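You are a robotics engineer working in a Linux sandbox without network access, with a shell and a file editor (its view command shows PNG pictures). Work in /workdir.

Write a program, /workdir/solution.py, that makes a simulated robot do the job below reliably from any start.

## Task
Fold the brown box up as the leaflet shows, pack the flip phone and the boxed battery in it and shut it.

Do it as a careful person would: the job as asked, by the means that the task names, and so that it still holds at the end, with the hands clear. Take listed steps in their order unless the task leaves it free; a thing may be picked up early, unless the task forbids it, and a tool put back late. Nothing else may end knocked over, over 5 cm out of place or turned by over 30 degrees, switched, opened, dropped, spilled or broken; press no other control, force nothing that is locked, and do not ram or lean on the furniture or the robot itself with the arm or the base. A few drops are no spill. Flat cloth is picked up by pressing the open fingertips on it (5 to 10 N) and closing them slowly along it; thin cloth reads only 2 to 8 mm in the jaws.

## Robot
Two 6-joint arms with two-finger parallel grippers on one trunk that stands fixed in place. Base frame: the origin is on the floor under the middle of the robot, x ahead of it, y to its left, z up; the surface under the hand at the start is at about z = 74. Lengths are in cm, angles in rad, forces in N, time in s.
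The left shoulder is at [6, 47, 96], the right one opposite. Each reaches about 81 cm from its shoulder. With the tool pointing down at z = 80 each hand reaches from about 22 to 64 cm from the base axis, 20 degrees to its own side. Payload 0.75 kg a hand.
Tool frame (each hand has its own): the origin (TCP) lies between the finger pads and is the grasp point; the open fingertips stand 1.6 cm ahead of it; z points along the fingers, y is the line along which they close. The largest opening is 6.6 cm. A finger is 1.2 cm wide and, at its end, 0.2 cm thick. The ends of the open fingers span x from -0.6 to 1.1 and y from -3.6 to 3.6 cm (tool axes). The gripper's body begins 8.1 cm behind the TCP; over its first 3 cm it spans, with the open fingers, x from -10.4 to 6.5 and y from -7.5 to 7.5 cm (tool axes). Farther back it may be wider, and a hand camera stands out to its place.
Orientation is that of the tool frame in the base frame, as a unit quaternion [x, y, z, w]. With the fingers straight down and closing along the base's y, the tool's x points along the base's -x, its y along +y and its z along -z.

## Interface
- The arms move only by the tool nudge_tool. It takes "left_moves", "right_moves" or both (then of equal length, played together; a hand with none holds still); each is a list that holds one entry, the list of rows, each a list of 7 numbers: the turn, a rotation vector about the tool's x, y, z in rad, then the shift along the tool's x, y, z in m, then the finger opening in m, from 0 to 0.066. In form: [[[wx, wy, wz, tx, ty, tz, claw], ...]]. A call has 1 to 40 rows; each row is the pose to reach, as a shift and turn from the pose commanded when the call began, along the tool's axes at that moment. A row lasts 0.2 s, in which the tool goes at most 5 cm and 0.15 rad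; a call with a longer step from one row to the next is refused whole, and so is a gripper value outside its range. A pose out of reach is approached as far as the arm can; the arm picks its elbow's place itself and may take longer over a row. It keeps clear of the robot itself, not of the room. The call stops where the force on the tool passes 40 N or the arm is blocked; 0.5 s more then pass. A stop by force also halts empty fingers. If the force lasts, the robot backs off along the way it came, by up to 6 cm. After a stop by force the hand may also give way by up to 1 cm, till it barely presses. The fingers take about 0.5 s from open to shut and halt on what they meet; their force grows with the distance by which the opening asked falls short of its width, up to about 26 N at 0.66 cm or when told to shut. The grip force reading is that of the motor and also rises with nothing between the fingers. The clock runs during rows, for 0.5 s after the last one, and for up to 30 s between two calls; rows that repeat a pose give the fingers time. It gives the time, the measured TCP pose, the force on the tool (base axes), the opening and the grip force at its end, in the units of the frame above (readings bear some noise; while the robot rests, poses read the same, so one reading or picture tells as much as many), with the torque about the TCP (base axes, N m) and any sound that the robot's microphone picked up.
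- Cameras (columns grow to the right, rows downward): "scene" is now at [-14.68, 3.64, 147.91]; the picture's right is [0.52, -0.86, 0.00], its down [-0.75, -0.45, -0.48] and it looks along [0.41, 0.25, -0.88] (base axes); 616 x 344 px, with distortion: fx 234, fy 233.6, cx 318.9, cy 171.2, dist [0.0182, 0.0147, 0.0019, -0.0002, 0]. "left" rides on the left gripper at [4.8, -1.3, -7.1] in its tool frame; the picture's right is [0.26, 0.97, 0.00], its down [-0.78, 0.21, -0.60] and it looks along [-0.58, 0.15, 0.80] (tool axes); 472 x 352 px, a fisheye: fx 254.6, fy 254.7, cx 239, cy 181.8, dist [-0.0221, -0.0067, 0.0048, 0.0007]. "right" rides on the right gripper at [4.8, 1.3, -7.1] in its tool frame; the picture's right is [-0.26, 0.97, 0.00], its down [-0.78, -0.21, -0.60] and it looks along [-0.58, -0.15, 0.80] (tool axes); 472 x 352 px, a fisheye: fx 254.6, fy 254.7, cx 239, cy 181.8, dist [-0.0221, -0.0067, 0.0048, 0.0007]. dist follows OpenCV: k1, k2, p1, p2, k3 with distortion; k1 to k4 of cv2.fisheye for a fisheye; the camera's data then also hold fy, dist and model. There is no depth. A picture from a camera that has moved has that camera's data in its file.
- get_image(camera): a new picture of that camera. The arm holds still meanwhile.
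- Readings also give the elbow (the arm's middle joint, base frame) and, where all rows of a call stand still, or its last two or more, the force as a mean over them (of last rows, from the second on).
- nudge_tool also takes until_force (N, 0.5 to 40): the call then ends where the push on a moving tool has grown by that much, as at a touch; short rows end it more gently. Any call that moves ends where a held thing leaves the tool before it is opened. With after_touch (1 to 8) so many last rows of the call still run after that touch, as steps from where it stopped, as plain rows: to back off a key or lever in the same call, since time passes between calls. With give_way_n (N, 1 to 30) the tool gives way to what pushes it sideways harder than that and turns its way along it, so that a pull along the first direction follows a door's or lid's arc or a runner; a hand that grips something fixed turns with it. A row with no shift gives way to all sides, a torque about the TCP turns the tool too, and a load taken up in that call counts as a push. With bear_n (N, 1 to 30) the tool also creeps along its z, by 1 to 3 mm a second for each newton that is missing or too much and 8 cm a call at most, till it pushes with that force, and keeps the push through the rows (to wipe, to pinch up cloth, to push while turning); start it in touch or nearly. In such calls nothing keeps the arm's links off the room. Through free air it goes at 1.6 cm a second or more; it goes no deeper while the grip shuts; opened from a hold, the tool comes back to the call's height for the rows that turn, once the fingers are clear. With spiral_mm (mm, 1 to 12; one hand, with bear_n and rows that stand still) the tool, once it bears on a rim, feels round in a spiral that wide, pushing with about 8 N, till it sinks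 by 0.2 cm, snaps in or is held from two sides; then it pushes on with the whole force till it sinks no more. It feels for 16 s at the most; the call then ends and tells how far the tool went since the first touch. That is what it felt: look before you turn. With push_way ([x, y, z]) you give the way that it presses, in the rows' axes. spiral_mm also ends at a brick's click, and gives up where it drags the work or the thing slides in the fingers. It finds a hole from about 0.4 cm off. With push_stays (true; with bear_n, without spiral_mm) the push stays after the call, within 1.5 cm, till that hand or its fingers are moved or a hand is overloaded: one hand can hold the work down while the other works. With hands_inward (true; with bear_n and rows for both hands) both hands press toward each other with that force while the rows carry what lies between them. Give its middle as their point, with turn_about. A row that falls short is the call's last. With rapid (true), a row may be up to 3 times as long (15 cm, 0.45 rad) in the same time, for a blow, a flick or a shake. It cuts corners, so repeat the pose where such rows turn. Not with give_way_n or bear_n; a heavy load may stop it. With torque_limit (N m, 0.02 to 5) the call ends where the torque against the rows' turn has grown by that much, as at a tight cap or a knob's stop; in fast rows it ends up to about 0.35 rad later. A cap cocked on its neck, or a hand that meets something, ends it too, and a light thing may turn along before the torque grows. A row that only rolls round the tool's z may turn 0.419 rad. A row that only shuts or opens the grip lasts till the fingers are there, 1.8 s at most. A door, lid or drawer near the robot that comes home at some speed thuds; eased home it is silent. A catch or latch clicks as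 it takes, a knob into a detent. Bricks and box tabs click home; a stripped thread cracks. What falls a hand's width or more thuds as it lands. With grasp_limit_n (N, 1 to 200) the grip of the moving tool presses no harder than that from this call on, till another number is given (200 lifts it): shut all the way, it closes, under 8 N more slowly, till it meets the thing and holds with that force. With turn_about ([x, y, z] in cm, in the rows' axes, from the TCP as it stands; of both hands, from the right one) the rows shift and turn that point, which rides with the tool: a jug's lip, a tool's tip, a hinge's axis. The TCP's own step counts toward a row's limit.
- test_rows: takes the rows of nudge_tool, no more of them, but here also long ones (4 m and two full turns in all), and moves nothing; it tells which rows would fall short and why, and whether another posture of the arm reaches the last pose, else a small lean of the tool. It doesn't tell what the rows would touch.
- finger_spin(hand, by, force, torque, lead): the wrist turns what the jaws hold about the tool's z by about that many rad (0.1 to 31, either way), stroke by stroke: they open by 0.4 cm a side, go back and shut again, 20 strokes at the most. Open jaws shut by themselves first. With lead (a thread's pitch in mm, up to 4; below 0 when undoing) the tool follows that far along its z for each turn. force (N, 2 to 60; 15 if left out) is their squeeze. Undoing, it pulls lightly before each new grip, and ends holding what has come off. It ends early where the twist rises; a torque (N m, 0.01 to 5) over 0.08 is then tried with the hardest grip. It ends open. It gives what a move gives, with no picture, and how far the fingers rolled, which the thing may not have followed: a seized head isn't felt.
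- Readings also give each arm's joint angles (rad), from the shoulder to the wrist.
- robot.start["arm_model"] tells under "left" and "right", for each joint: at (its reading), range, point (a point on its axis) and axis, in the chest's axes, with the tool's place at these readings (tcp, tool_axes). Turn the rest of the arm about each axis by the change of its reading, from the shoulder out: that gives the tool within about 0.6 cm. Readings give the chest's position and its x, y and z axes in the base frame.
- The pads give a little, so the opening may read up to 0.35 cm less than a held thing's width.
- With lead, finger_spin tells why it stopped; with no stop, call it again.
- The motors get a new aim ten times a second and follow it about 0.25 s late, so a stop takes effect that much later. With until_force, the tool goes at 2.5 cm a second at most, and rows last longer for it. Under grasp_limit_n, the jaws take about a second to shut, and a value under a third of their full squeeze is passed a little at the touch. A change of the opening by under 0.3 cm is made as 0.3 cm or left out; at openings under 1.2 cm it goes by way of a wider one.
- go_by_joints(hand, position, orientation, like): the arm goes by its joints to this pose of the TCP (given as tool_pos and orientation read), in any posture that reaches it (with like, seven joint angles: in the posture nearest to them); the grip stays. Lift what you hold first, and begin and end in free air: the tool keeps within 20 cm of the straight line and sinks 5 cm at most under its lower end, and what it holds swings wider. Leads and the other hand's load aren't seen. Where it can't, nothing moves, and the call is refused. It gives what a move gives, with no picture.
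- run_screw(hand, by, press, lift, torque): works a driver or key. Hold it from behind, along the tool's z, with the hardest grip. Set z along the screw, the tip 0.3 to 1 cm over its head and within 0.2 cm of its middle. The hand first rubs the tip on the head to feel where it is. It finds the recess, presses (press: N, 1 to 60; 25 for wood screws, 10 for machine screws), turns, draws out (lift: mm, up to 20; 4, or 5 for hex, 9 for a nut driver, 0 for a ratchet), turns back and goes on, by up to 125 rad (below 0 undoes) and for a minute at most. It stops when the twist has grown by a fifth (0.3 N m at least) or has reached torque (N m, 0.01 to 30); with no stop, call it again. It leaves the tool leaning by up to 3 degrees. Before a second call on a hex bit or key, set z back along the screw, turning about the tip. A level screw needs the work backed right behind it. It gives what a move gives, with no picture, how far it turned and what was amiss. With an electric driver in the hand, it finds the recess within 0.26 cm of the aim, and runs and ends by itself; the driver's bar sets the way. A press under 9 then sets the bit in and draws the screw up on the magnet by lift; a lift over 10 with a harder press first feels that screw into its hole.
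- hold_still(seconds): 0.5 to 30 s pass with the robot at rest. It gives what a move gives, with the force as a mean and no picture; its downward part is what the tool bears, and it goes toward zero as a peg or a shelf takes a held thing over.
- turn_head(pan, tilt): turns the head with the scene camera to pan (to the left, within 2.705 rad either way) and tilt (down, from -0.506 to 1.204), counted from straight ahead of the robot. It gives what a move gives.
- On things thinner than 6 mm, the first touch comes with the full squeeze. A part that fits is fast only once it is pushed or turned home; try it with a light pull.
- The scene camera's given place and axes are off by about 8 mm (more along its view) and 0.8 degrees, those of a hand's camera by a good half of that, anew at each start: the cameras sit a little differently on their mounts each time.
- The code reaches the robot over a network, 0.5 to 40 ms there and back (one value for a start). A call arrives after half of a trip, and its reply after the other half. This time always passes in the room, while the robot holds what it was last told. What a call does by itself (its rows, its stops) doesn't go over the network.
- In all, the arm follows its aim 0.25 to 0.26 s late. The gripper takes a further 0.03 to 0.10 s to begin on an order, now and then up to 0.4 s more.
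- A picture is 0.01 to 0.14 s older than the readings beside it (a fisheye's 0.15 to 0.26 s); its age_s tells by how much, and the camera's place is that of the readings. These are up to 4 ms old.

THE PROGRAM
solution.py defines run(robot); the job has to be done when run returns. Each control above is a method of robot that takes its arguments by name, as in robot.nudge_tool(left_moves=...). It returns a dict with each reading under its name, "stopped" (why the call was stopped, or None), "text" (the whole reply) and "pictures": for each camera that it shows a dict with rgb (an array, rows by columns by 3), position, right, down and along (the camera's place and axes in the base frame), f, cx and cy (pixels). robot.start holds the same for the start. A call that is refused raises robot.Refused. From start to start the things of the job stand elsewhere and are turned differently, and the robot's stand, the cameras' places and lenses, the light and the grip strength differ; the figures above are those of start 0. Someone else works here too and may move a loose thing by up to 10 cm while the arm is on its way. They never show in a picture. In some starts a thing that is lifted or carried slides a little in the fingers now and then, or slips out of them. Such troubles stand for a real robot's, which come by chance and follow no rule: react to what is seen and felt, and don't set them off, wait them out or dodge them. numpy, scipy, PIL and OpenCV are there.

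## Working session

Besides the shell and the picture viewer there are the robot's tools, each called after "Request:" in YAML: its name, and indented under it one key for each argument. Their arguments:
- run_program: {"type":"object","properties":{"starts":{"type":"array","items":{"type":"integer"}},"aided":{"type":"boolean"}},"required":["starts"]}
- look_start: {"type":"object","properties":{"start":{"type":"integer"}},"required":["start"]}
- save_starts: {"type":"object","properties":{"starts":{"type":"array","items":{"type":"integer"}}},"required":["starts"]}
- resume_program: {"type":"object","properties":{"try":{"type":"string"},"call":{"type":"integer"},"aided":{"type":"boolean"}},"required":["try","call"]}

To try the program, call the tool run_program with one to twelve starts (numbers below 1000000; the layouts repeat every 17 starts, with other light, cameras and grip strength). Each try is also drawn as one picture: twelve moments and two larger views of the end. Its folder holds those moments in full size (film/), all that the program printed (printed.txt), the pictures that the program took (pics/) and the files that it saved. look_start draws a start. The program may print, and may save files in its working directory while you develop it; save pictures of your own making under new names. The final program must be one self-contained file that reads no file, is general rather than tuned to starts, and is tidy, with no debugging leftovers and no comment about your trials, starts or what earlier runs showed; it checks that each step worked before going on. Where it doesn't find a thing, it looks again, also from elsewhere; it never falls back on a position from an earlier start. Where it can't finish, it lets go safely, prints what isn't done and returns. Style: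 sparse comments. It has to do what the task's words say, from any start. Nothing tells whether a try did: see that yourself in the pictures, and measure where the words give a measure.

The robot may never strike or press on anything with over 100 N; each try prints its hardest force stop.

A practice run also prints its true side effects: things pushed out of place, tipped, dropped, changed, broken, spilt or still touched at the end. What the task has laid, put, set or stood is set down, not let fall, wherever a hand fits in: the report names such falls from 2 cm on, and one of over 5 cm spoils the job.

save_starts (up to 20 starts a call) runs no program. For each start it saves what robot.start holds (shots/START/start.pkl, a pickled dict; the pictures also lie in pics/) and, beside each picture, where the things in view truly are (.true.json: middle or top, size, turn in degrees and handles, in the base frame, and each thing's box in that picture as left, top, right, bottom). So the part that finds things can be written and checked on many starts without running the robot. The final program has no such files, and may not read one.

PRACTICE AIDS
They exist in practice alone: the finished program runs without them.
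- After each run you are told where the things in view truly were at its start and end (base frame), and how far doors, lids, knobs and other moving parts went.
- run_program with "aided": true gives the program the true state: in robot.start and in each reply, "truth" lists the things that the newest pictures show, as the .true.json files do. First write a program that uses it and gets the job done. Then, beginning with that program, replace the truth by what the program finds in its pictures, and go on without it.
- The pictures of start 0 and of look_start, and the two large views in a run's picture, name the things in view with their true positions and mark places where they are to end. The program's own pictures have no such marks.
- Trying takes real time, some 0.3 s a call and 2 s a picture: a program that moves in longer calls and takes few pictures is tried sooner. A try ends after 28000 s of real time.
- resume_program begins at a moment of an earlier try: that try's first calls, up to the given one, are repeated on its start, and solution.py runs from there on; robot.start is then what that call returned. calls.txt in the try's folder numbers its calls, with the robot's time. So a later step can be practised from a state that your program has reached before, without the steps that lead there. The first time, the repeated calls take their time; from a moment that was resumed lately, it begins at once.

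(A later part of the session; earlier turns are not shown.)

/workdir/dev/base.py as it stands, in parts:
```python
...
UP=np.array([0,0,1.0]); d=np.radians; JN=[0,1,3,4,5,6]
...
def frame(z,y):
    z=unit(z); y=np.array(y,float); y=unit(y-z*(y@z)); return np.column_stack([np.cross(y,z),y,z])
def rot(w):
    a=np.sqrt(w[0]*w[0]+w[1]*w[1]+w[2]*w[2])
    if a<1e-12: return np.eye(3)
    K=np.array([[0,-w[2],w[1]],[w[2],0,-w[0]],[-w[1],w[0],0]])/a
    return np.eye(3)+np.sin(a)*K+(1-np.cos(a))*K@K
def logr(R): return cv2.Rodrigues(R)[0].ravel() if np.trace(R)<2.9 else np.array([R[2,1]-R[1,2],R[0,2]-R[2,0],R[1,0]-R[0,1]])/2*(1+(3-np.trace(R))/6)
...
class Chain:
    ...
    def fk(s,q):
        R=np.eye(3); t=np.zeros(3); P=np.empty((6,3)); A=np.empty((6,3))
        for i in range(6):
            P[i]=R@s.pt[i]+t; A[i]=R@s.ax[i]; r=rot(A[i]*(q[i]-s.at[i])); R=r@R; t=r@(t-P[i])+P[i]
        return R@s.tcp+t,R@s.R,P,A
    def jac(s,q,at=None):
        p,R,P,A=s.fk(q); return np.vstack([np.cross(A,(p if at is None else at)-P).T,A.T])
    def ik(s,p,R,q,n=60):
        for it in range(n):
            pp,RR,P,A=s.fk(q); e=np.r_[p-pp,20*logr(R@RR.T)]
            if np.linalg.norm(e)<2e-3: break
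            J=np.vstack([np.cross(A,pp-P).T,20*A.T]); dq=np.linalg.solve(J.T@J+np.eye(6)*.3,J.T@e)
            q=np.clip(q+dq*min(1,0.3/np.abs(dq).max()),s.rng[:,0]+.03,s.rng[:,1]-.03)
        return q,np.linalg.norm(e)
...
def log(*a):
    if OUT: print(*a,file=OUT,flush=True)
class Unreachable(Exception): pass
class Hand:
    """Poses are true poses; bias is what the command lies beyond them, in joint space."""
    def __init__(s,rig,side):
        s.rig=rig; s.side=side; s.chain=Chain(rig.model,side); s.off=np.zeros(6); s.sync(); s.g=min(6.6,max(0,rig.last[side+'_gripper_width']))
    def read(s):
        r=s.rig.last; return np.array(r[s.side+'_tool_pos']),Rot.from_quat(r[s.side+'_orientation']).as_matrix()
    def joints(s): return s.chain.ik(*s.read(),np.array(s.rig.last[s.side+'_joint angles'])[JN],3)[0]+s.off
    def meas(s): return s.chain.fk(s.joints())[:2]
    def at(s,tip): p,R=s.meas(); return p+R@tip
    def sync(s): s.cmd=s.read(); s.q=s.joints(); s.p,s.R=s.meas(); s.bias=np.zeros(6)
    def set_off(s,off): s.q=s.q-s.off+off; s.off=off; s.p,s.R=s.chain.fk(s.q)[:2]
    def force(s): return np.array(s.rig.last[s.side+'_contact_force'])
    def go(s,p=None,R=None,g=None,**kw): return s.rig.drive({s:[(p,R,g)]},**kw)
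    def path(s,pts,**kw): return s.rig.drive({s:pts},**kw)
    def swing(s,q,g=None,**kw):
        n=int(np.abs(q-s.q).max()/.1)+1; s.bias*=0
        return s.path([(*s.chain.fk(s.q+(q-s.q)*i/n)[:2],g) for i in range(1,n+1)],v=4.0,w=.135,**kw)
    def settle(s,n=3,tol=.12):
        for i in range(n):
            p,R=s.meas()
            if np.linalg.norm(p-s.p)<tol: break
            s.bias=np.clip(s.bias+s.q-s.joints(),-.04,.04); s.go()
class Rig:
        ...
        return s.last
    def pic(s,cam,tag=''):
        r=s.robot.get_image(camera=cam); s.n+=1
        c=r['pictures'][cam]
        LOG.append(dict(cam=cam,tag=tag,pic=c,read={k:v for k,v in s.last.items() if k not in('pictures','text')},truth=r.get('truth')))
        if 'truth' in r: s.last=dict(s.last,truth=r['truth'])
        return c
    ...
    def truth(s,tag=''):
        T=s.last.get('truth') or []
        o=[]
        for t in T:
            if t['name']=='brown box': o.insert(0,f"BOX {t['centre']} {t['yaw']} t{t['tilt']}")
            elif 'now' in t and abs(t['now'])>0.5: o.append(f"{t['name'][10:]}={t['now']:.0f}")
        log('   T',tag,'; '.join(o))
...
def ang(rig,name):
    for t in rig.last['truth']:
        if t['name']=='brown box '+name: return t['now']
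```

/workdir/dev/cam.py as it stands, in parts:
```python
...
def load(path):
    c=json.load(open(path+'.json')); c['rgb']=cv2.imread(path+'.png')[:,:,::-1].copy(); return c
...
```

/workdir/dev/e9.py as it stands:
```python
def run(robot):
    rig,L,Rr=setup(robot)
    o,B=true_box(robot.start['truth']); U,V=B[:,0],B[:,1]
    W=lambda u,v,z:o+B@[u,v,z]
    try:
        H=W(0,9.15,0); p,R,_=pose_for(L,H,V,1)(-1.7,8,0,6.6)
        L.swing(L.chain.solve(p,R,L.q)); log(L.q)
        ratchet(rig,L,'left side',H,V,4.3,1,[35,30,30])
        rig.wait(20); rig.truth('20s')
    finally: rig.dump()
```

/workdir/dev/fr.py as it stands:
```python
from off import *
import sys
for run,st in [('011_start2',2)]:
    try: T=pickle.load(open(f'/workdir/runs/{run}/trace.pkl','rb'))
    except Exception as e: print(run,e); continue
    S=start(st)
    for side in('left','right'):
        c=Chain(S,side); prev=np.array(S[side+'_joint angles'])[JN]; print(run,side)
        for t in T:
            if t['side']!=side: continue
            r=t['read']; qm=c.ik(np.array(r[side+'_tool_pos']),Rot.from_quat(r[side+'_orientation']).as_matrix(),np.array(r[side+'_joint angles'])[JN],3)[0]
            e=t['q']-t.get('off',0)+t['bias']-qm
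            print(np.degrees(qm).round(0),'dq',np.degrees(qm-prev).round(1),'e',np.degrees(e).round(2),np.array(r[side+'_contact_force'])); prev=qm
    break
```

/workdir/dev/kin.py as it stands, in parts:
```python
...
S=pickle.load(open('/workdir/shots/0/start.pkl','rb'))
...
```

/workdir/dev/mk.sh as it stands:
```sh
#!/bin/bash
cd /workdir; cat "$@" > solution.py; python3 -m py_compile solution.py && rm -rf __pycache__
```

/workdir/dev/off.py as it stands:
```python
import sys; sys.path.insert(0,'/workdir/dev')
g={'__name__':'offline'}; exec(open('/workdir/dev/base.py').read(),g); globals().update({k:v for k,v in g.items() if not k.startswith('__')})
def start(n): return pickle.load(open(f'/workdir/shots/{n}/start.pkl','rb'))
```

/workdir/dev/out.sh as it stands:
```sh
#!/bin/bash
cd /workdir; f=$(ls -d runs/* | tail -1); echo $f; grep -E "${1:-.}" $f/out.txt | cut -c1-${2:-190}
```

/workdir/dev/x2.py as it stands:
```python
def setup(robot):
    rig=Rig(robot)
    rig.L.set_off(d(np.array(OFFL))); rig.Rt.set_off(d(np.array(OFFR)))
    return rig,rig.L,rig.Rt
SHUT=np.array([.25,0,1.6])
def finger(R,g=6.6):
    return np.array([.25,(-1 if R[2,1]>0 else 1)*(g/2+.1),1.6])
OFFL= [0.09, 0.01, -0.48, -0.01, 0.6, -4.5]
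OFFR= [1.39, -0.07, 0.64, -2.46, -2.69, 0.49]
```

```bash
cd /workdir/dev; sed -i "s/\[('007_start2',2),.*\]:/[('011_start2',2)]:/" fr.py; python3 fr.py | cut -c1-200 | awk 'NR<32 || (NR>53 && NR<80)'
```

```text
011_start2 left
[31. 32. 76. -1. 89. 39.] dq [ 17.1  20.6 -16.   -1.1  11.8  25.5] e [ 0.08  0.09  0.03  0.28 -0.24  0.33] [-9.8  5.4 -1.2]
[31. 33. 76. -1. 89. 40.] dq [-0.   0.2 -0.3 -0.   0.3  0.1] e [ 0.04 -0.42  0.75  0.26 -0.56  0.37] [-2.1  0.9  0.3]
[31. 33. 77. -2. 89. 40.] dq [ 0.3  0.1  0.7 -0.6 -0.6  0.6] e [ 0.3  -0.73  0.89  0.43 -0.24  0.25] [ 6.7 -4.3  0.3]
[31. 33. 77.  3. 92. 43.] dq [ 0.  -0.   0.3  4.7  3.2  2.5] e [-0.01 -0.38  1.01  0.77 -0.12  0.33] [ 2.7 -1.3  1.3]
[32. 32. 78.  3. 92. 43.] dq [ 0.5 -0.1  1.2  0.4 -0.5  0.7] e [ 0.11 -0.73  0.73  0.79 -0.12  0.26] [ 8.6 -4.1  0.3]
[32. 36. 73.  3. 95. 45.] dq [ 0.2  3.2 -5.7 -0.5  4.   1.8] e [ 0.22  0.11 -0.09  0.35 -0.07  0.16] [-8.6  6.4  0.6]
[39. 36. 71.  1. 93. 49.] dq [ 6.5  0.  -1.1 -2.1 -2.9  4.1] e [-0.   -0.28  0.01  0.45  0.04  0.22] [0.2 0.5 0. ]
[39. 36. 71.  1. 93. 49.] dq [-0.  -0.   0.   0.  -0.   0.1] e [ 0.21 -0.02 -0.41  0.42  0.24  0.16] [-5.1  5.2 -1.1]
[38. 36. 71.  1. 93. 48.] dq [-0.4  0.  -0.2  0.2  0.4 -1.1] e [-0.44 -0.13 -0.19  0.74  0.06 -0.55] [-9.1  5.5 -1.6]
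[40. 39. 62. -1. 95. 49.] dq [ 1.4  3.2 -9.6 -2.4  2.1  0.8] e [ 0.25  0.18 -0.41  0.23 -0.02  0.24] [-9.9  9.6 -0.8]
[ 33.  22.  95.  -2.  65. -57.] dq [  -6.7  -16.5   33.2   -0.7  -29.8 -105.7] e [-0.37 -0.95  0.63  0.67 -0.17 -0.82] [ 7.6 -5.5 -1.2]
[ 33.  22.  95.  -2.  65. -58.] dq [-0.2 -0.   0.1  0.2 -0.1 -0.8] e [-0.4  -0.58  0.43  0.58  0.14 -0.43] [ 5.5 -4.9 -0.2]
[ 33.  22.  96.  -3.  65. -58.] dq [-0.  -0.6  1.3 -1.1 -0.1 -0.3] e [-0.06 -1.06  0.7   0.53 -0.08 -0.86] [ 7.8 -4.4 -1.9]
[ 36.  18. 100.  -8.  60. -57.] dq [ 3.4 -3.7  3.7 -5.4 -5.2  0.5] e [ 0.18 -0.83  0.28  0.4   0.14  0.05] [ 8.1 -4.7 -0.8]
[ 36.  18. 100.  -8.  60. -57.] dq [-0.  0.  0. -0. -0. -0.] e [-0.14 -0.59  0.05  0.52  0.23 -0.17] [ 6.5 -4.1 -0.3]
[ 35.  18.  99.  -7.  61. -61.] dq [-0.8 -0.  -0.9  1.   1.  -3.4] e [-0.38  0.26 -0.38  0.72 -0.02 -0.76] [-6.9  4.3 -0.9]
[ 36.  19. 102. -11.  56. -54.] dq [ 1.   0.9  2.5 -4.  -4.8  7.2] e [ 0.22  0.33  0.53  0.66 -0.09 -0.02] [ 1.4 -0.9  2.8]
[ 36.  19. 102. -11.  56. -54.] dq [ 0.  -0.   0.4 -0.1 -0.1  0. ] e [ 0.2  -0.06  0.53  0.39 -0.16 -0.36] [ 3.3 -3.   0.8]
[ 36.  20. 101. -12.  56. -54.] dq [-0.   1.3 -1.1 -0.4  0.4 -0. ] e [-0.42  0.33 -0.54  0.52 -0.14 -0.06] [-6.4  5.2  0.8]
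[ 38.  21. 102. -18.  53. -44.] dq [ 1.4  0.5  1.4 -6.4 -3.6  9.3] e [ 0.17  0.34  0.38  0.53  0.   -0.2 ] [ 1.7 -1.2  3.5]
[ 34.  18. 103.   2.  65.  34.] dq [-4.1 -2.7  1.1 19.6 12.3 78.1] e [-0.3  -0.94  0.63  0.76  0.02  0.13] [ 6.3 -5.4 -2. ]
[ 34.  17. 104.   2.  65.  34.] dq [-0.1 -0.5  1.   0.3 -0.5  0.1] e [-0.19 -0.92  0.59  0.58 -0.13  0.14] [ 6.9 -5.3 -1.7]
[ 34.  16. 106.   2.  63.  33.] dq [-0.1 -1.   1.5  0.4 -1.4 -0.8] e [-0.3  -0.78  0.5   0.72  0.03 -0.6 ] [ 6.2 -5.3 -1.4]
[ 39.  22. 101.  -2.  66.  41.] dq [ 5.2  5.1 -5.  -4.5  3.   7.7] e [ 0.18  0.5  -0.71  0.23  0.34 -0.04] [-6.5  5.4  0.4]
[ 39.  22. 100.  -2.  66.  41.] dq [ 0.   0.4 -0.6 -0.1  0.2  0.1] e [ 0.22  0.39 -0.58  0.21  0.4  -0.39] [-6.8  4.9  0.2]
[39. 23. 99. -2. 66. 41.] dq [-0.   0.9 -0.8  0.4 -0.6  0.1] e [-0.13  0.29 -0.45  0.49 -0.05  0.44] [-5.6  4.2  0.8]
[ 39.  24. 104.   0.  62.  40.] dq [ 0.6  1.5  4.4  2.3 -3.8 -0.4] e [ 0.35  0.24  0.72  0.87 -0.23 -0.67] [ 0.7 -0.8  2.7]
[ 39.  24. 104.   1.  62.  40.] dq [-0.   0.1  0.   0.4  0.5 -0.3] e [ 0.29  0.27  0.43  0.76  0.1  -0.49] [-1.4  0.7  1.3]
[ 40.  24. 104.   1.  62.  40.] dq [ 0.3 -0.   0.4  0.  -0.2  0.1] e [0.4  0.02 0.58 0.76 0.07 0.03] [ 3.  -2.1  1.9]
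[ 38.  19. 117.   8.  55.  39.] dq [-1.3 -5.  12.5  7.6 -7.7 -1.1] e [-0.24 -0.88  0.81  1.01 -0.03 -0.95] [ 5.  -5.2 -2.7]
[58. 29. 89. -5. 40. 66.] dq [  1.4  -7.4  36.9  -4.6 -53.   10.4] e [ 0.3  -0.86  0.61 -0.08 -0.79  0.18] [ 6.   8.  -2.1]
[58. 29. 89. -4. 39. 66.] dq [ 0.  -0.3  0.4  0.5 -0.5 -0.4] e [ 0.11 -0.78  0.19 -0.09 -0.05 -0.23] [ 5.1  9.  -2.6]
[59. 29. 88. -6. 40. 68.] dq [ 1.   0.  -1.3 -1.9  1.1  2. ] e [ 0.17  0.72 -0.82  0.09  0.21 -0.22] [-4.5 -7.8  0.1]
[62. 28. 98. -9. 27. 77.] dq [  3.2  -1.   10.2  -3.  -13.4   9.5] e [ 0.27 -0.7   0.37  0.07 -0.24  0.3 ] [ 4.1  7.3 -2.5]
[ 62.  28.  99. -10.  27.  79.] dq [ 0.2 -0.1  0.4 -1.4 -0.5  1.7] e [ 0.38 -0.77  0.22  0.22  0.35 -0.04] [ 4.4  7.4 -2.9]
[ 63.  28.  98. -11.  29.  81.] dq [ 0.7  0.  -0.7 -0.3  2.1  1.9] e [ 0.5  -0.58 -0.48 -0.25 -0.04  0.76] [-0.6 -1.4 -4.2]
[ 63.  26. 104. -39.  15. 106.] dq [  0.1  -1.9   6.3 -28.2 -13.3  24.7] e [ 0.34 -0.66  0.31  0.52 -0.2  -0.28] [ 4.9  7.8 -2.9]
[ 63.  26. 105. -40.  15. 107.] dq [ 0.3 -0.   0.2 -1.2 -0.   1.3] e [ 0.29 -0.41  0.07  1.63 -0.07 -1.47] [ 1.6  3.5 -3.2]
[ 63.  26. 106. -43.  14. 112.] dq [-0.  -0.1  1.1 -3.3 -0.8  4.7] e [ 0.35 -0.65  0.41 -1.54  0.    1.94] [ 4.2  7.8 -3.6]
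[ 62.  26.  98. -28.  22.  99.] dq [ -1.    0.6  -7.2  15.5   7.9 -12.5] e [-0.24  0.8  -0.95  1.22  0.37 -0.7 ] [-3.8 -6.2  0.3]
[ 50.  21.  95.  15.  47. -80.] dq [ -12.3   -5.2   -3.2   42.5   24.6 -178.9] e [-0.31 -0.56 -0.77  0.05  0.17 -0.16] [-1.2  0.6 -4.6]
[ 50.  21.  94.  15.  48. -80.] dq [-0.  -0.1 -0.9  0.1  0.9 -0.1] e [-0.06  0.03 -0.88 -0.42  0.25  0.33] [-2.3 -2.1 -3.5]
[ 48.  21.  95.  15.  46. -82.] dq [-1.8 -0.1  0.9  0.5 -2.3 -1.5] e [-0.15 -0.65  0.32 -0.09 -0.43 -0.01] [ 6.7  7.5 -1.2]
[ 47.  25.  89.  21.  47. -92.] dq [ -0.7   4.5  -5.7   5.7   1.4 -10.1] e [-0.29  0.76 -0.9  -0.22  0.17  0.08] [-6.5 -5.7 -0.5]
[ 47.  26.  89.  21.  47. -92.] dq [-0.1  0.4 -0.3  0.2  0.  -0.2] e [-0.09  0.79 -1.06 -0.42  0.3   0.03] [-5.6 -6.3 -0.8]
[ 47.  26.  89.  22.  47. -93.] dq [-0.7 -0.  -0.   1.  -0.4 -1.5] e [-0.23  0.14 -0.2  -0.3   0.14  0.24] [2.8 3.1 0.7]
[  43.   20.  100.   26.   42. -105.] dq [ -3.4  -6.2  10.9   3.7  -4.8 -11.2] e [-0.03 -0.55  0.03 -0.9  -0.13  0.69] [ 6.1  6.7 -1. ]
[  43.   19.  101.   26.   41. -106.] dq [-0.  -0.6  1.2  0.4 -1.2 -1. ] e [ 0.04 -0.64  0.31 -0.26 -0.37  0.34] [ 6.6  6.9 -1.5]
[  44.   19.  101.   23.   40. -104.] dq [ 0.3 -0.2 -0.1 -3.2 -0.7  1.3] e [ 0.29 -0.36 -0.79 -0.4   0.12  0.46] [ 0.1 -1.3 -3.7]
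[  44.   16.  109.   35.   34. -110.] dq [ 0.1 -2.4  8.4 11.5 -5.9 -6. ] e [ 0.34 -0.6   0.4  -0.11 -0.32  0.07] [ 5.3  5.5 -1.5]
[ 57.  21. 100. -10.  35.  -8.] dq [ 13.6   4.5  -9.  -44.9   0.7 102.1] e [ 0.28  0.73 -0.79 -0.17  0.3   0.58] [-3.5 -7.6  1.5]
[ 57.  21. 101. -10.  35.  -8.] dq [ 0.  -0.   0.  -0.2  0.   0.2] e [ 0.11  0.66 -1.03  0.3   0.74 -0.13] [-3.6 -6.   0.3]
[56. 21. 99. -9. 36. -9.] dq [-0.9  0.1 -1.3  1.3  1.5 -1.5] e [-0.06  0.32 -0.57 -0.62  0.04  0.6 ] [-4.1 -4.7 -0.7]
[ 57.  25.  96. -18.  39.  -1.] dq [ 0.5  4.  -3.7 -8.9  3.1  8.8] e [ 0.34  0.95 -1.2  -0.11  0.67 -0.3 ] [-2.8 -7.4  1.4]
[ 57.  26.  94. -18.  40.  -0.] dq [ 0.1  0.6 -1.1 -0.3  0.5  0.2] e [ 0.24  0.75 -0.92  0.25  0.45 -0.61] [-5.1 -6.7  0.3]
[ 57.  28.  90. -17.  43.  -1.] dq [ 0.3  2.2 -4.6  0.7  2.9 -0.3] e [ 0.38  0.7  -0.81 -0.16  0.26 -0.21] [-4.4 -7.4  0.1]
```

```bash
cd /workdir/dev; cat > fr2.py <<'E'
from off import *
for run,st in [('011_start2',2),('011_start6',6)]:
    T=pickle.load(open(f'/workdir/runs/{run}/trace.pkl','rb')); S=start(st)
    for side in('left','right'):
        c=Chain(S,side); prev=np.array(S[side+'_joint angles'])[JN]; E=[];D=[];Q=[];Tq=[]
        for t in T:
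            if t['side']!=side: continue
            r=t['read']; qm=c.ik(np.array(r[side+'_tool_pos']),Rot.from_quat(r[side+'_orientation']).as_matrix(),np.array(r[side+'_joint angles'])[JN],3)[0]
            E.append(t['q']-t['off']+t['bias']-qm); D.append(qm-prev); Q.append(qm); prev=qm
            J=c.jac(qm); Tq.append(J[:3].T@np.array(r[side+'_contact_force'])/100+J[3:].T@np.array(r[side+'_ft_torque']))
        E,D,Tq=np.degrees(E),np.degrees(D),np.array(Tq); print(run,side)
        for j in range(6):
            m=(abs(D[:,j])>.4)&(abs(np.array(Q)[:,4])>.45); A=np.c_[np.ones(m.sum()),np.sign(D[m,j])]; x=np.linalg.lstsq(A,E[m,j],rcond=None)[0]
            A2=np.c_[np.ones(len(E)),Tq[:,j]]; y=np.linalg.lstsq(A2,E[:,j],rcond=None)[0]
            A3=np.c_[np.ones(m.sum()),np.sign(D[m,j])]; z=np.linalg.lstsq(A3,Tq[m,j],rcond=None)[0]
            print(' j',j,'c,f',x,'rms %.2f'%np.std(E[m,j]-A@x),'| e=c+a*tau',y,'rms %.2f'%np.std(E[:,j]-A2@y),'| tau c,f',z,'rms %.2f'%np.std(Tq[m,j]-A3@z))
E
python3 fr2.py
```

```text
011_start2 left
 j 0 c,f [-0.08  0.25] rms 0.07 | e=c+a*tau [-0.04 -0.46] rms 0.22 | tau c,f [ 0.05 -0.22] rms 0.24
 j 1 c,f [-0.2   0.51] rms 0.21 | e=c+a*tau [-0.23 -0.02] rms 0.47 | tau c,f [ 0.24 -0.05] rms 0.77
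 j 2 c,f [0.   0.52] rms 0.26 | e=c+a*tau [ 0.03 -0.19] rms 0.34 | tau c,f [ 0.09 -2.29] rms 0.72
 j 3 c,f [0.63 0.12] rms 0.29 | e=c+a*tau [ 0.63 -0.05] rms 0.28 | tau c,f [0.04 0.05] rms 0.18
 j 4 c,f [0.01 0.07] rms 0.21 | e=c+a*tau [0.02 0.01] rms 0.23 | tau c,f [0.03 0.91] rms 0.93
 j 5 c,f [-0.38  0.3 ] rms 0.33 | e=c+a*tau [-0.35 -3.77] rms 0.29 | tau c,f [-0.   -0.07] rms 0.04
011_start2 right
 j 0 c,f [0.07 0.25] rms 0.10 | e=c+a*tau [ 0.08 -0.43] rms 0.19 | tau c,f [-0.02 -0.31] rms 0.36
 j 1 c,f [0.19 0.65] rms 0.16 | e=c+a*tau [ 0.16 -0.26] rms 0.61 | tau c,f [ 0.44 -0.06] rms 0.54
 j 2 c,f [-0.36  0.51] rms 0.19 | e=c+a*tau [-0.37 -0.23] rms 0.20 | tau c,f [ 0.02 -2.28] rms 0.35
 j 3 c,f [-0.17  0.02] rms 0.30 | e=c+a*tau [-0.14  0.02] rms 0.51 | tau c,f [0.02 0.03] rms 0.16
 j 4 c,f [0.14 0.16] rms 0.27 | e=c+a*tau [0.17 0.11] rms 0.27 | tau c,f [-0.03  0.92] rms 0.85
 j 5 c,f [0.22 0.14] rms 0.35 | e=c+a*tau [ 0.18 -2.81] rms 0.47 | tau c,f [-0.   -0.05] rms 0.05
011_start6 left
 j 0 c,f [-0.03  0.29] rms 0.11 | e=c+a*tau [-0.01 -0.4 ] rms 0.28 | tau c,f [ 0.02 -0.13] rms 0.22
 j 1 c,f [-0.45  0.53] rms 0.26 | e=c+a*tau [-0.42 -0.13] rms 0.48 | tau c,f [ 0.33 -0.19] rms 0.74
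 j 2 c,f [0.13 0.43] rms 0.26 | e=c+a*tau [ 0.15 -0.17] rms 0.30 | tau c,f [ 0.18 -2.06] rms 0.56
 j 3 c,f [0.46 0.18] rms 0.28 | e=c+a*tau [ 0.48 -0.09] rms 0.30 | tau c,f [0.01 0.05] rms 0.18
 j 4 c,f [-0.19  0.21] rms 0.29 | e=c+a*tau [-0.18  0.03] rms 0.32 | tau c,f [0.06 0.66] rms 0.92
 j 5 c,f [-0.15  0.27] rms 0.30 | e=c+a*tau [-0.17 -3.6 ] rms 0.29 | tau c,f [-0.01 -0.06] rms 0.04
011_start6 right
 j 0 c,f [0.06 0.24] rms 0.13 | e=c+a*tau [ 0.02 -0.3 ] rms 0.25 | tau c,f [-0.15 -0.25] rms 0.34
 j 1 c,f [0.15 0.64] rms 0.16 | e=c+a*tau [-0.01 -0.03] rms 0.62 | tau c,f [0.52 0.06] rms 0.52
 j 2 c,f [-0.38  0.64] rms 0.18 | e=c+a*tau [-0.4  -0.23] rms 0.22 | tau c,f [-0.02 -2.56] rms 0.54
 j 3 c,f [-0.37  0.12] rms 0.37 | e=c+a*tau [-0.25  0.19] rms 0.46 | tau c,f [0.01 0.07] rms 0.15
 j 4 c,f [-0.02  0.23] rms 0.28 | e=c+a*tau [0.   0.13] rms 0.30 | tau c,f [-0.01  1.05] rms 0.98
 j 5 c,f [0.21 0.18] rms 0.35 | e=c+a*tau [ 0.05 -1.41] rms 0.51 | tau c,f [ 0.   -0.05] rms 0.04
```

```bash
cd /workdir; cp dev/base.py dev/base_old.py; python3 - <<'E'
s=open('dev/base.py').read()
a=s.index('class Hand:'); b=s.index('    def pic(s,cam')
new='''STIFF=np.array([43,265,227,10,37,10.4])*100; FRIC=d(np.array([.25,.56,.52,.13,.15,.25])); NO=np.zeros(3)
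class Hand:
    """Aims are true poses of a point of the tool; the command lies beyond them by sag, friction and the wanted push."""
    def __init__(s,rig,side):
        s.rig=rig; s.side=side; s.chain=Chain(rig.model,side); s.off=np.zeros(6); s.sag=np.zeros(6); s.sync(); s.g=min(6.6,max(0,s.width()))
    def width(s): return s.rig.last[s.side+'_gripper_width']
    def grip(s): return s.rig.last[s.side+'_gripper_force']
    def read(s):
        r=s.rig.last; return np.array(r[s.side+'_tool_pos']),Rot.from_quat(r[s.side+'_orientation']).as_matrix()
    def joints(s): return s.chain.ik(*s.read(),np.array(s.rig.last[s.side+'_joint angles'])[JN],3)[0]+s.off
    def meas(s): return s.chain.fk(s.joints())[:2]
    def at(s,tip): p,R=s.meas(); return p+R@tip
    def sync(s): s.cmd=s.read(); s.q=s.joints(); s.p,s.R=s.meas(); s.way=np.zeros(6); s.F=NO; s.load=np.zeros(6); s.tip=NO
    def set_off(s,off): s.q=s.q-s.off+off; s.off=off; s.p,s.R=s.chain.fk(s.q)[:2]
    def force(s): return np.array(s.rig.last[s.side+'_contact_force'])
    def go(s,p=None,R=None,g=None,F=NO,tip=NO,**kw): return s.rig.drive({s:[aim(p,R,g,F,tip)]},**kw)
    def path(s,pts,**kw): return s.rig.drive({s:pts},**kw)
    def swing(s,q,g=None,**kw):
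        n=int(np.abs(q-s.q).max()/.1)+1
        return s.path([aim(*s.chain.fk(s.q+(q-s.q)*i/n)[:2],g) for i in range(1,n+1)],v=4.0,w=.135,**kw)
    def settle(s,n=2,tol=.15):
        for i in range(n):
            p,R=s.meas()
            if np.linalg.norm(p-s.p)<tol: break
            e=s.q-s.joints(); big=abs(e)>d(.1); same=big&(e*s.way>0)
            s.sag=s.sag+np.where(same,e*.6,0); s.way=np.where(big,np.sign(e),s.way); s.go()
def aim(p=None,R=None,g=None,F=NO,tip=NO):
    return (p if p is None else np.array(p,float)-R@tip if R is not None else np.array(p,float),R,g,np.array(F,float),tip)
class Rig:
    def __init__(s,robot,model=None):
        s.robot=robot; s.last=robot.start; s.model=model or robot.start; s.L=Hand(s,'left'); s.Rt=Hand(s,'right'); s.n=0
    def drive(s,paths,v=3.0,w=0.12,hold=0,touch=False,**kw):
        seq={h:[] for h in paths}; cur={h:(h.p,h.R,h.g,h.F,h.tip) for h in paths}; before={h:h.joints() for h in paths}
        for k in range(max(len(x) for x in paths.values())):
            n=1; tgt={}
            for h,pts in paths.items():
                tgt[h]=t=tuple(c if x is None else x for x,c in zip(pts[min(k,len(pts)-1)],cur[h]))
                n=max(n,int(np.ceil(np.linalg.norm(t[0]-cur[h][0])/v-1e-6)),int(np.ceil(np.linalg.norm(logr(cur[h][1].T@t[1]))/w-1e-6)),int(np.linalg.norm(t[3]-cur[h][3])/8))
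            for h in paths:
                (p0,R0,_,F0,_),(p1,R1,g1,F1,tip)=cur[h],tgt[h]; dw=logr(R0.T@R1)
                for f in np.arange(1,n+1)/n:
                    R=R0@rot(dw*f); seq[h].append(((p0+R0@tip)*(1-f)+(p1+R1@tip)*f-R@tip,R,g1,F0+(F1-F0)*f,tip))
                cur[h]=tgt[h]
        rows=[]; st={h:(h.q,h.load,h.way) for h in seq}; prev={h:h.cmd for h in seq}
        for i in range(len(next(iter(seq.values())))):
            row={}; n=1
            for h in seq:
                p,R,g,F,tip=seq[h][i]; q0,l0,way=st[h]; q,e=h.chain.ik(p,R,q0)
                if e>.15: raise Unreachable(f'{h.side} {p} {q} {e}')
                load=h.chain.jac(q,p+R@tip)[:3].T@F/STIFF
                way=np.clip(way+(q+load-q0-l0)/d(.12),-1,1); st[h]=(q,load,way)
                c=h.chain.fk(q-h.off+h.sag+FRIC*way+load)[:2]; row[h]=(c,seq[h][i],st[h])
                n=max(n,int(np.linalg.norm(c[0]-prev[h][0])/4.9)+1,int(np.linalg.norm(logr(prev[h][1].T@c[1]))/.147)+1)
            for k in range(1,n+1):
                rows.append({h:((prev[h][0]+(r[0][0]-prev[h][0])*k/n,prev[h][1]@rot(logr(prev[h][1].T@r[0][1])*k/n)),r[1],r[2]) for h,r in row.items()})
            prev={h:row[h][0] for h in seq}
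        rows+=[rows[-1]]*hold; touch=touch or any(x[3].any() for h in seq for x in seq[h][-1:])
        for a in range(0,len(rows),40):
            part=rows[a:a+40]
            args={h.side+'_moves':[[[*map(float,logr(h.cmd[1].T@r[h][0][1])),*map(float,h.cmd[1].T@(r[h][0][0]-h.cmd[0])/100),float(r[h][1][2])/100] for r in part]] for h in seq}
            s.last=s.robot.nudge_tool(**args,**kw); s.n+=1
            for h in seq: h.cmd,(h.p,h.R,h.g,h.F,h.tip),(h.q,h.load,h.way)=part[-1][h]
            extra=[l for l in s.last['text'].split('\\n') if l.strip() and not l.startswith(('t:','left_','right_','chest','head pan','left joints','right joints','stops so far'))]
            if extra: log('   !',' | '.join(extra)[:250])
            if s.last['stopped'] or 'out of reach' in s.last['text']:
                for h in seq: h.sync()
                touch=True; break
        for h in seq:
            m,Rm=h.meas(); t=cur[h]; q=h.joints()
            if not touch:
                moved=((q-before[h])*h.way>d(.2))&(abs(h.way)>.9); h.sag=np.clip(h.sag+np.where(moved,.5*(h.q-q),0),-.06,.06)
            TRACE.append(dict(side=h.side,p=h.p,R=h.R,q=h.q,sag=h.sag.copy(),off=h.off,read={k:v for k,v in s.last.items() if k not in('pictures','text','truth')}))
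            log(f'#{s.n}',h.side[0],t[0].round(1),'err',m-t[0],np.degrees(logr(Rm@t[1].T)).round(1),'F',h.force(),'g',h.width(),h.grip(),s.last['stopped'] or '')
        return s.last
'''
open('dev/base.py','w').write(s[:a]+new+s[b:])
E
cat > dev/p1.py <<'E'
def pose_for(hand,H,n,sgn):
    a=np.cross(n,UP); R0=frame(-UP,sgn*n)
    def P(s,z,phi,g,gg=None,F=0):
        return aim(H+n*s+UP*z,rot(a*d(phi))@R0,g if gg is None else max(gg,0),-UP*F,np.array([.25,-sgn*g/2,1.6]))
    return P
def ratchet(rig,hand,name,H,n,Lf,sgn,phis,press=14,lim=10):
    P=pose_for(hand,H,n,sgn); s=Lf+.55-6.6; z=.45
    def tips(tag):
        g=hand.width(); a,b=[hand.at(np.array([.25,k*sgn*g/2,1.6]))-H for k in(-1,1)]
        log('   tips',tag,np.array([a@n,a[2]]),np.array([b@n,b[2]])); rig.truth()
    th0=0
    for k,phi in enumerate(phis):
        f0=-2.3 if k==0 else 3
        hand.path([P(s,2.5,f0,6.6),P(s,1.2,f0,6.6)]); hand.settle(); tips('above')
        if k: th0=ang(rig,name)
        hf=Lf*np.sin(d(th0))-(6*np.sin(d(f0)) if k else 0)
        G=lambda f:-s*np.cos(d(f))+np.sqrt(max(Lf**2-(hf-s*np.sin(d(f))*(f>0))**2,0))
        g=G(0)
        hand.path([P(s,z,f0,6.6),P(s,z,f0,6.6,F=press)],v=.4); tips('down')
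        hand.path([P(s,z,f0,g,g-.7,press)],hold=3,grasp_limit_n=lim); tips('closed')
        hand.path([P(s,z,f,G(f),G(f)-.8,press) for f in np.arange(5,phi+1,5)]); tips(f'rot{phi}')
        if k==len(phis)-1:
            hand.path([P(s,z,phi,g,g-.8,press) for g in np.linspace(G(phi),.3,6)],hold=3); tips('shut'); rig.pic(hand.side)
            hand.path([P(-1,1,phi,2,4.)],hold=2,touch=True); tips('open'); hand.go(hand.p-hand.R[:,2]*6); tips('off')
        else:
            hand.path([P(s,z,phi,G(phi),G(phi),press),P(s,z,phi*.7,6,6.6,press),P(s,z,3,6.6,6.6,press),P(s,1.2,3,6.6)],touch=True); tips('open')
E
dev/mk.sh dev/base.py dev/x2.py dev/p1.py dev/e9.py
```

```text
(no output)
```

Request:
run_program:
  starts: [2]
  aided: true

```text
start 2: the program crashed; ended at 0 s after 0 calls; force stops 0; side effects: none; picture: runs/012_start2/film.png
truly, at the start (base frame, cm): brown box middle [34.9, 9.5, 74.1], turned -78.0 degrees; flip phone middle [29.2, 36.7, 74.9], turned -63.0 degrees; brown box inside top [35.1, 9.5, 74.3], turned -78.0 degrees; boxed battery middle [47.9, -9.3, 74.8], turned 177.0 degrees; brown box right side middle [37.3, -1.6, 74.1], turned to 0.0 degrees (shut 90.0, open 0.0); brown box right front ear middle [29.5, -3.3, 74.1], turned to -0.0 degrees (shut 90.0, open 0.0); brown box right back ear middle [44.9, 0.1, 74.1], turned to 0.0 degrees (shut 90.0, open 0.0); brown box front wall middle [27.2, 7.8, 74.1], turned to -0.0 degrees (shut 90.0, open 0.0); brown box wall top middle [24.8, 7.3, 74.1], turned to -0.0 degrees (shut 90.0, open 0.0); brown box left lid wing middle [47.7, 22.8, 74.1], turned to 0.0 degrees (shut 90.0, open 0.0); brown box inner wall middle [22.4, 6.7, 74.1], turned to -0.0 degrees (shut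 90.0, open 0.0); brown box left back ear middle [40.1, 22.2, 74.1], turned to 0.0 degrees (shut 90.0, open 0.0); brown box back wall middle [42.5, 11.1, 74.1], turned to -0.0 degrees (shut 90.0, open 0.0); brown box right lid wing middle [52.1, 2.7, 74.1], turned to 0.0 degrees (shut 90.0, open 0.0); brown box left side middle [32.5, 20.5, 74.1], turned to 0.0 degrees (shut 90.0, open 0.0); brown box lid middle [49.7, 12.7, 74.1], turned to -0.0 degrees (shut 90.0, open 0.0)
truly, at the end (base frame, cm): brown box middle [34.9, 9.5, 74.1], turned -78.0 degrees; flip phone middle [29.2, 36.7, 74.9], turned -63.0 degrees; brown box inside top [35.1, 9.5, 74.3], turned -78.0 degrees; boxed battery middle [47.9, -9.3, 74.8], turned 177.0 degrees; brown box right side middle [37.3, -1.6, 74.1], turned to 0.0 degrees (shut 90.0, open 0.0); brown box right front ear middle [29.5, -3.3, 74.1], turned to -0.0 degrees (shut 90.0, open 0.0); brown box right back ear middle [44.9, 0.1, 74.1], turned to 0.0 degrees (shut 90.0, open 0.0); brown box front wall middle [27.2, 7.8, 74.1], turned to -0.0 degrees (shut 90.0, open 0.0); brown box wall top middle [24.8, 7.3, 74.1], turned to -0.0 degrees (shut 90.0, open 0.0); brown box left lid wing middle [47.7, 22.8, 74.1], turned to 0.0 degrees (shut 90.0, open 0.0); brown box inner wall middle [22.4, 6.7, 74.1], turned to -0.0 degrees (shut 90.0, open 0.0); brown box left back ear middle [40.1, 22.2, 74.1], turned to 0.0 degrees (shut 90.0, open 0.0); brown box back wall middle [42.5, 11.1, 74.1], turned to -0.0 degrees (shut 90.0, open 0.0); brown box right lid wing middle [52.1, 2.7, 74.1], turned to 0.0 degrees (shut 90.0, open 0.0); brown box left side middle [32.5, 20.5, 74.1], turned to 0.0 degrees (shut 90.0, open 0.0); brown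 box lid middle [49.7, 12.7, 74.1], turned to -0.0 degrees (shut 90.0, open 0.0)
truly, parts that move: brown box right side turns from 90 (shut) to 0 (open) degrees: 0 at the start, 0 to 0 on the way, 0 at the end; brown box right front ear turns from 90 (shut) to 0 (open) degrees: -0 at the start, -0 to -0 on the way, -0 at the end; brown box right back ear turns from 90 (shut) to 0 (open) degrees: 0 at the start, 0 to 0 on the way, 0 at the end; brown box front wall turns from 90 (shut) to 0 (open) degrees: -0 at the start, -0 to -0 on the way, -0 at the end; brown box wall top turns from 90 (shut) to 0 (open) degrees: -0 at the start, -0 to -0 on the way, -0 at the end; brown box left lid wing turns from 90 (shut) to 0 (open) degrees: 0 at the start, 0 to 0 on the way, 0 at the end; brown box inner wall turns from 90 (shut) to 0 (open) degrees: -0 at the start, -0 to -0 on the way, -0 at the end; brown box left back ear turns from 90 (shut) to 0 (open) degrees: 0 at the start, 0 to 0 on the way, 0 at the end
Traceback (most recent call last):
  File "solution.py", line 185, in run
    H=W(0,9.15,0); p,R,_=pose_for(L,H,V,1)(-1.7,8,0,6.6)
                   ^^^^^
ValueError: too many values to unpack (expected 3)
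```

```bash
cd /workdir; dev/out.sh
```

```text
runs/012_start2
```

```bash
cd /workdir; cat > dev/mock.py <<'E'
# dry run of solution.py on an ideal robot: python3 dev/mock.py START [state.pkl]
import sys,pickle,json,glob,os,runpy,numpy as np
from scipy.spatial.transform import Rotation as Rot
n=sys.argv[1] if len(sys.argv)>1 else '2'
S=pickle.load(open(f'/workdir/shots/{n}/start.pkl','rb'))
T=json.load(open(glob.glob(f'/workdir/shots/{n}/pics/*scene.true.json')[0])); S['truth']=T if isinstance(T,list) else T['things']
if len(sys.argv)>2: S.update(pickle.load(open(sys.argv[2],'rb')))
os.makedirs('/tmp/mock',exist_ok=True); os.chdir('/tmp/mock')
G=runpy.run_path('/workdir/solution.py')
class Robot:
    class Refused(Exception): pass
    def __init__(s): s.start=S; s.r=dict(S,stopped=None,text=''); s.ch={k:G['Chain'](S,k) for k in('left','right')}
    def nudge_tool(s,**kw):
        s.r=dict(s.r)
        for k in('left','right'):
            if k+'_moves' not in kw: continue
            rows=np.array(kw[k+'_moves'][0]); p0=np.array(s.r[k+'_tool_pos']); R0=Rot.from_quat(s.r[k+'_orientation']).as_matrix(); J=[0,1,3,4,5,6]; qq=np.array(s.r[k+'_joint angles'],float)
            assert len(rows)<=40 and rows[:,6].min()>=0 and rows[:,6].max()<=.066+1e-9,rows[:,6]
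            for w in rows: p=p0+R0@w[3:6]*100; R=R0@Rot.from_rotvec(w[:3]).as_matrix(); qq[J]=s.ch[k].ik(p,R,qq[J])[0]
            s.r.update({k+'_tool_pos':list(p),k+'_orientation':list(Rot.from_matrix(R).as_quat()),k+'_joint angles':list(qq),k+'_gripper_width':rows[-1,6]*100})
        return s.r
    def get_image(s,camera): return s.r
    def hold_still(s,seconds): return s.r
    def turn_head(s,pan,tilt): return s.r
G['run'](Robot()); print('mock ok')
E
sed -i 's/p,R,_=pose_for(L,H,V,1)(-1.7,8,0,6.6)/p,R=pose_for(L,H,V,1)(-1.7,8,0,6.6)[:2]/' dev/e9.py; dev/mk.sh dev/base.py dev/x2.py dev/p1.py dev/e9.py; python3 dev/mock.py 2
```

```text
mock ok
```

Request:
run_program:
  starts: [2]
  aided: true

```text
start 2: the program ran to its end; ended at 51 s after 25 calls; force stops 1, the hardest at 40 N; side effects: none; picture: runs/013_start2/film.png
truly, at the start (base frame, cm): brown box middle [34.9, 9.5, 74.1], turned -78.0 degrees; flip phone middle [29.2, 36.7, 74.9], turned -63.0 degrees; brown box inside top [35.1, 9.5, 74.3], turned -78.0 degrees; boxed battery middle [47.9, -9.3, 74.8], turned 177.0 degrees; brown box right side middle [37.3, -1.6, 74.1], turned to 0.0 degrees (shut 90.0, open 0.0); brown box right front ear middle [29.5, -3.3, 74.1], turned to -0.0 degrees (shut 90.0, open 0.0); brown box right back ear middle [44.9, 0.1, 74.1], turned to 0.0 degrees (shut 90.0, open 0.0); brown box front wall middle [27.2, 7.8, 74.1], turned to -0.0 degrees (shut 90.0, open 0.0); brown box wall top middle [24.8, 7.3, 74.1], turned to -0.0 degrees (shut 90.0, open 0.0); brown box left lid wing middle [47.7, 22.8, 74.1], turned to 0.0 degrees (shut 90.0, open 0.0); brown box inner wall middle [22.4, 6.7, 74.1], turned to -0.0 degrees (shut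 90.0, open 0.0); brown box left back ear middle [40.1, 22.2, 74.1], turned to 0.0 degrees (shut 90.0, open 0.0); brown box back wall middle [42.5, 11.1, 74.1], turned to -0.0 degrees (shut 90.0, open 0.0); brown box right lid wing middle [52.1, 2.7, 74.1], turned to 0.0 degrees (shut 90.0, open 0.0); brown box left side middle [32.5, 20.5, 74.1], turned to 0.0 degrees (shut 90.0, open 0.0); brown box lid middle [49.7, 12.7, 74.1], turned to -0.0 degrees (shut 90.0, open 0.0)
truly, at the end (base frame, cm): brown box middle [35.3, 8.4, 74.1], turned -77.0 degrees; flip phone middle [29.2, 36.7, 74.9], turned -63.0 degrees; brown box inside top [35.4, 8.5, 74.3], turned -77.0 degrees; boxed battery middle [47.9, -9.3, 74.8], turned 177.0 degrees; brown box left side middle [32.6, 19.4, 74.2], turned to 0.9 degrees (shut 90.0, open 0.0); brown box left back ear middle [40.2, 21.2, 74.2], turned to 0.8 degrees (shut 90.0, open 0.0); brown box left front ear middle [24.8, 17.6, 74.2], turned to 0.6 degrees (shut 90.0, open 0.0); brown box back wall middle [42.9, 10.3, 74.2], turned to 0.0 degrees (shut 90.0, open 0.0); brown box front wall middle [27.7, 6.6, 74.2], turned to 0.7 degrees (shut 90.0, open 0.0); brown box wall top middle [25.2, 6.0, 74.2], turned to 0.0 degrees (shut 90.0, open 0.0); brown box inner wall middle [22.9, 5.5, 74.2], turned to 0.0 degrees (shut 90.0, open 0.0); brown box left lid wing middle [47.8, 22.0, 74.2], turned to 0.0 degrees (shut 90.0, open 0.0); brown box lid middle [50.0, 11.9, 74.2], turned to -0.0 degrees (shut 90.0, open 0.0); brown box right side middle [37.9, -2.6, 74.2], turned to 0.3 degrees (shut 90.0, open 0.0); brown box right back ear middle [45.4, -0.7, 74.2], turned to 0.4 degrees (shut 90.0, open 0.0); brown box right front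 ear middle [30.1, -4.4, 74.2], turned to 0.5 degrees (shut 90.0, open 0.0)
truly, parts that move: brown box right side turns from 90 (shut) to 0 (open) degrees: 0 at the start, 0 to 0.3 on the way, 0.3 at the end; brown box right front ear turns from 90 (shut) to 0 (open) degrees: -0 at the start, -0 to 0.5 on the way, 0.5 at the end; brown box right back ear turns from 90 (shut) to 0 (open) degrees: 0 at the start, 0 to 0.5 on the way, 0.4 at the end; brown box front wall turns from 90 (shut) to 0 (open) degrees: -0 at the start, -0 to 0.7 on the way, 0.7 at the end; brown box wall top turns from 90 (shut) to 0 (open) degrees: -0 at the start, -0 to -0 on the way, 0 at the end; brown box left lid wing turns from 90 (shut) to 0 (open) degrees: 0 at the start, 0 to 0 on the way, 0 at the end; brown box inner wall turns from 90 (shut) to 0 (open) degrees: -0 at the start, -0 to -0 on the way, 0 at the end; brown box left back ear turns from 90 (shut) to 0 (open) degrees: 0 at the start, 0 to 0.8 on the way, 0.8 at the end
```

```bash
cd /workdir; dev/out.sh
```

```text
runs/013_start2
#1 l [32.9 20.1 83.6] err [ 0.18  0.24 -0.12] [ 0.8 -0.  -0. ] F [ 0.6 -0.7  2.5] g 6.6 0.1 
[0.79 0.31 1.95 0.   0.88 0.99]
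#2 l [32.9 20.1 76.7] err [ 0.21  0.33 -0.03] [ 0.8 -0.5 -0.2] F [ 1.  -1.4  2.5] g 6.6 0.2 
#3 l [32.9 20.1 76.7] err [ 0.01  0.01 -0.08] [-0.2 -0.1 -0.2] F [ 1.7 -2.   1.8] g 6.6 0.1 
   tips above [-1.75  1.13] [4.84 0.84]
   T  BOX [34.9, 9.5, 74.1] -78.0 t0
#4 l [32.9 20.1 75.9] err [-0.16  0.17 -0.  ] [ 0.3  0.2 -0.9] F [ 0.4 -0.2 15. ] g 6.6 0.1 
   tips down [-1.54  0.43] [5.06 0.2 ]
   T  BOX [34.9, 9.5, 74.1] -78.0 t0
#5 l [33.  19.8 75.9] err [-0.15  0.12  0.04] [ 1.   0.1 -1.1] F [-3.2  3.9 16.7] g 5.81 8.6 
   tips closed [-1.45  0.43] [4.36 0.3 ]
   T  BOX [34.9, 9.5, 74.1] -78.0 t0
#6 l [33.3 18.1 77.4] err [-0.15  0.01 -0.17] [-1.6  1.5  1.8] F [-5.6 10.5 23.7] g 4.9 0.1 
   tips rot35 [-1.48  0.51] [2.59 3.24]
   T  BOX [34.9, 9.5, 74.1] -78.0 t0
   ! stopped in row 2 (left hand): the force on the tool passed its limit at 40 N (the readings are from after the stop); the commanded pose is now the measured one
#7 l [32.9 19.9 77. ] err [ 0.21 -1.6   0.73] [30.6  8.9  1.1] F [-0.8  1.4  5.9] g 6.49 0.1 stopped in row 2 (left hand): the force on the tool passed its limit at 40 N (the readings are fr
   tips open [-1.9   0.54] [3.42 4.25]
   T  BOX [35.0, 9.2, 74.1] -78.0 t0
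#8 l [32.9 19.9 77. ] err [-0.37 -0.26 -0.01] [-1.4  0.5  0.4] F [ 1.4 -2.2  3. ] g 6.56 0.0 
#9 l [32.9 19.9 77. ] err [-0.36 -0.23 -0.13] [-0.8  0.9  0.3] F [-5.1  5.4  2.2] g 6.56 0.0 
#10 l [32.9 19.9 77. ] err [-0.12 -0.17 -0.03] [-0.4  0.5 -0.1] F [-5.2  5.9  2.1] g 6.56 0.1 
   tips above [-1.89  1.19] [4.67 1.5 ]
   T  BOX [35.0, 9.0, 74.1] -77.0 t0
#11 l [32.9 19.9 76.2] err [ 0.05 -0.03 -0.01] [-0.   0.1 -0.5] F [ 0.5 -1.4 13.5] g 6.6 0.9 
   tips down [-1.78  0.45] [4.81 0.79]
   T  BOX [35.0, 9.0, 74.1] -77.0 t0
#12 l [33.  19.7 76.2] err [ 0.05 -0.24 -0.03] [-0.1 -0.1 -0.5] F [-1.3  0.6 13.5] g 5.34 1.0 
   tips closed [-1.65  0.44] [3.68 0.71]
   T  BOX [34.9, 9.2, 74.1] -77.0 t0
#13 l [33.3 18.5 77.3] err [ 0.03 -0.26 -0.24] [-1.6  0.3  1. ] F [-2.3  7.9 17.8] g 4.79 0.0 
   tips rot30 [-1.66  0.49] [2.55 2.78]
   T  BOX [34.9, 9.2, 74.1] -77.0 t0
#14 l [32.9 19.9 77. ] err [ 0.09 -0.24 -0.02] [-0.1  0.1 -0. ] F [ 0.6 -0.8 -4.2] g 6.56 0.0 
   tips open [-1.99  1.19] [4.56 1.52]
   T  BOX [34.9, 9.1, 74.1] -77.0 t0; left front ear=1
#15 l [32.9 19.9 77. ] err [ 0.11 -0.33  0.24] [-0.6 -0.1 -0. ] F [ 1.3 -1.8  3.4] g 6.56 0.0 
#16 l [32.9 19.9 77. ] err [-0.15 -0.03 -0.15] [ 0.1  0.3 -0.1] F [ 0.9 -1.5  3.4] g 6.56 0.0 
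#17 l [32.9 19.9 77. ] err [-0.24  0.09 -0.18] [ 0.2  0.5 -0.2] F [ 5.4 -5.5 -4.3] g 6.56 0.0 
   tips above [-1.59  1.01] [4.96 1.38]
   T  BOX [34.9, 9.1, 74.1] -77.0 t0; left front ear=1
#18 l [32.9 19.9 76.2] err [-0.2   0.23  0.02] [ 0.5  0.2 -0.5] F [-2.7  2.2 19.9] g 6.6 0.4 
   tips down [-1.47  0.44] [5.12 0.85]
   T  BOX [34.9, 9.1, 74.1] -77.0 t0; left front ear=1
#19 l [33.  19.7 76.2] err [-0.14 -0.06 -0.02] [ 0.4  0.2 -0.6] F [ 0.7  1.9 18.2] g 5.3 0.0 
   tips closed [-1.39  0.43] [3.9  0.75]
   T  BOX [34.9, 9.1, 74.1] -77.0 t0; left front ear=1
#20 l [33.3 18.5 77.3] err [-0.15 -0.07 -0.22] [-1.   0.6  1.1] F [-5.   8.1 18.2] g 4.79 0.0 
   tips rot30 [-1.41  0.5 ] [2.78 2.83]
   T  BOX [34.9, 9.1, 74.1] -77.0 t0; left front ear=1
#21 l [33.7 16.1 75.9] err [-0.03 -0.15 -0.05] [-1.3  0.6  1.7] F [-4.8 10.6 22. ] g 0.0 0.1 
   tips shut [-1.8   0.47] [-1.8   0.47]
   T  BOX [35.1, 8.9, 74.1] -77.0 t0; left front ear=1; front wall=1
#23 l [33.4 17.6 76.9] err [-0.1  -0.12  0.06] [ 0.1  0.2 -0.4] F [ 4.6 -8.8 -2.4] g 4.01 0.1 
   tips open [-1.96  0.55] [1.51 2.57]
   T  BOX [35.3, 8.4, 74.1] -77.0 t0; left side=1; left back ear=1; left front ear=1; front wall=1
#24 l [34.1 14.7 82.1] err [-0.2   0.19 -0.39] [ 0.8  0.2 -0. ] F [-1.3  0.9 -3.3] g 4.01 0.1 
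   tips off [-4.61  5.29] [-1.16  7.35]
   T  BOX [35.3, 8.4, 74.1] -77.0 t0; left side=1; left back ear=1; left front ear=1; front wall=1
   T 20s BOX [35.3, 8.4, 74.1] -77.0 t0; left side=1; left back ear=1; left front ear=1; front wall=1
```

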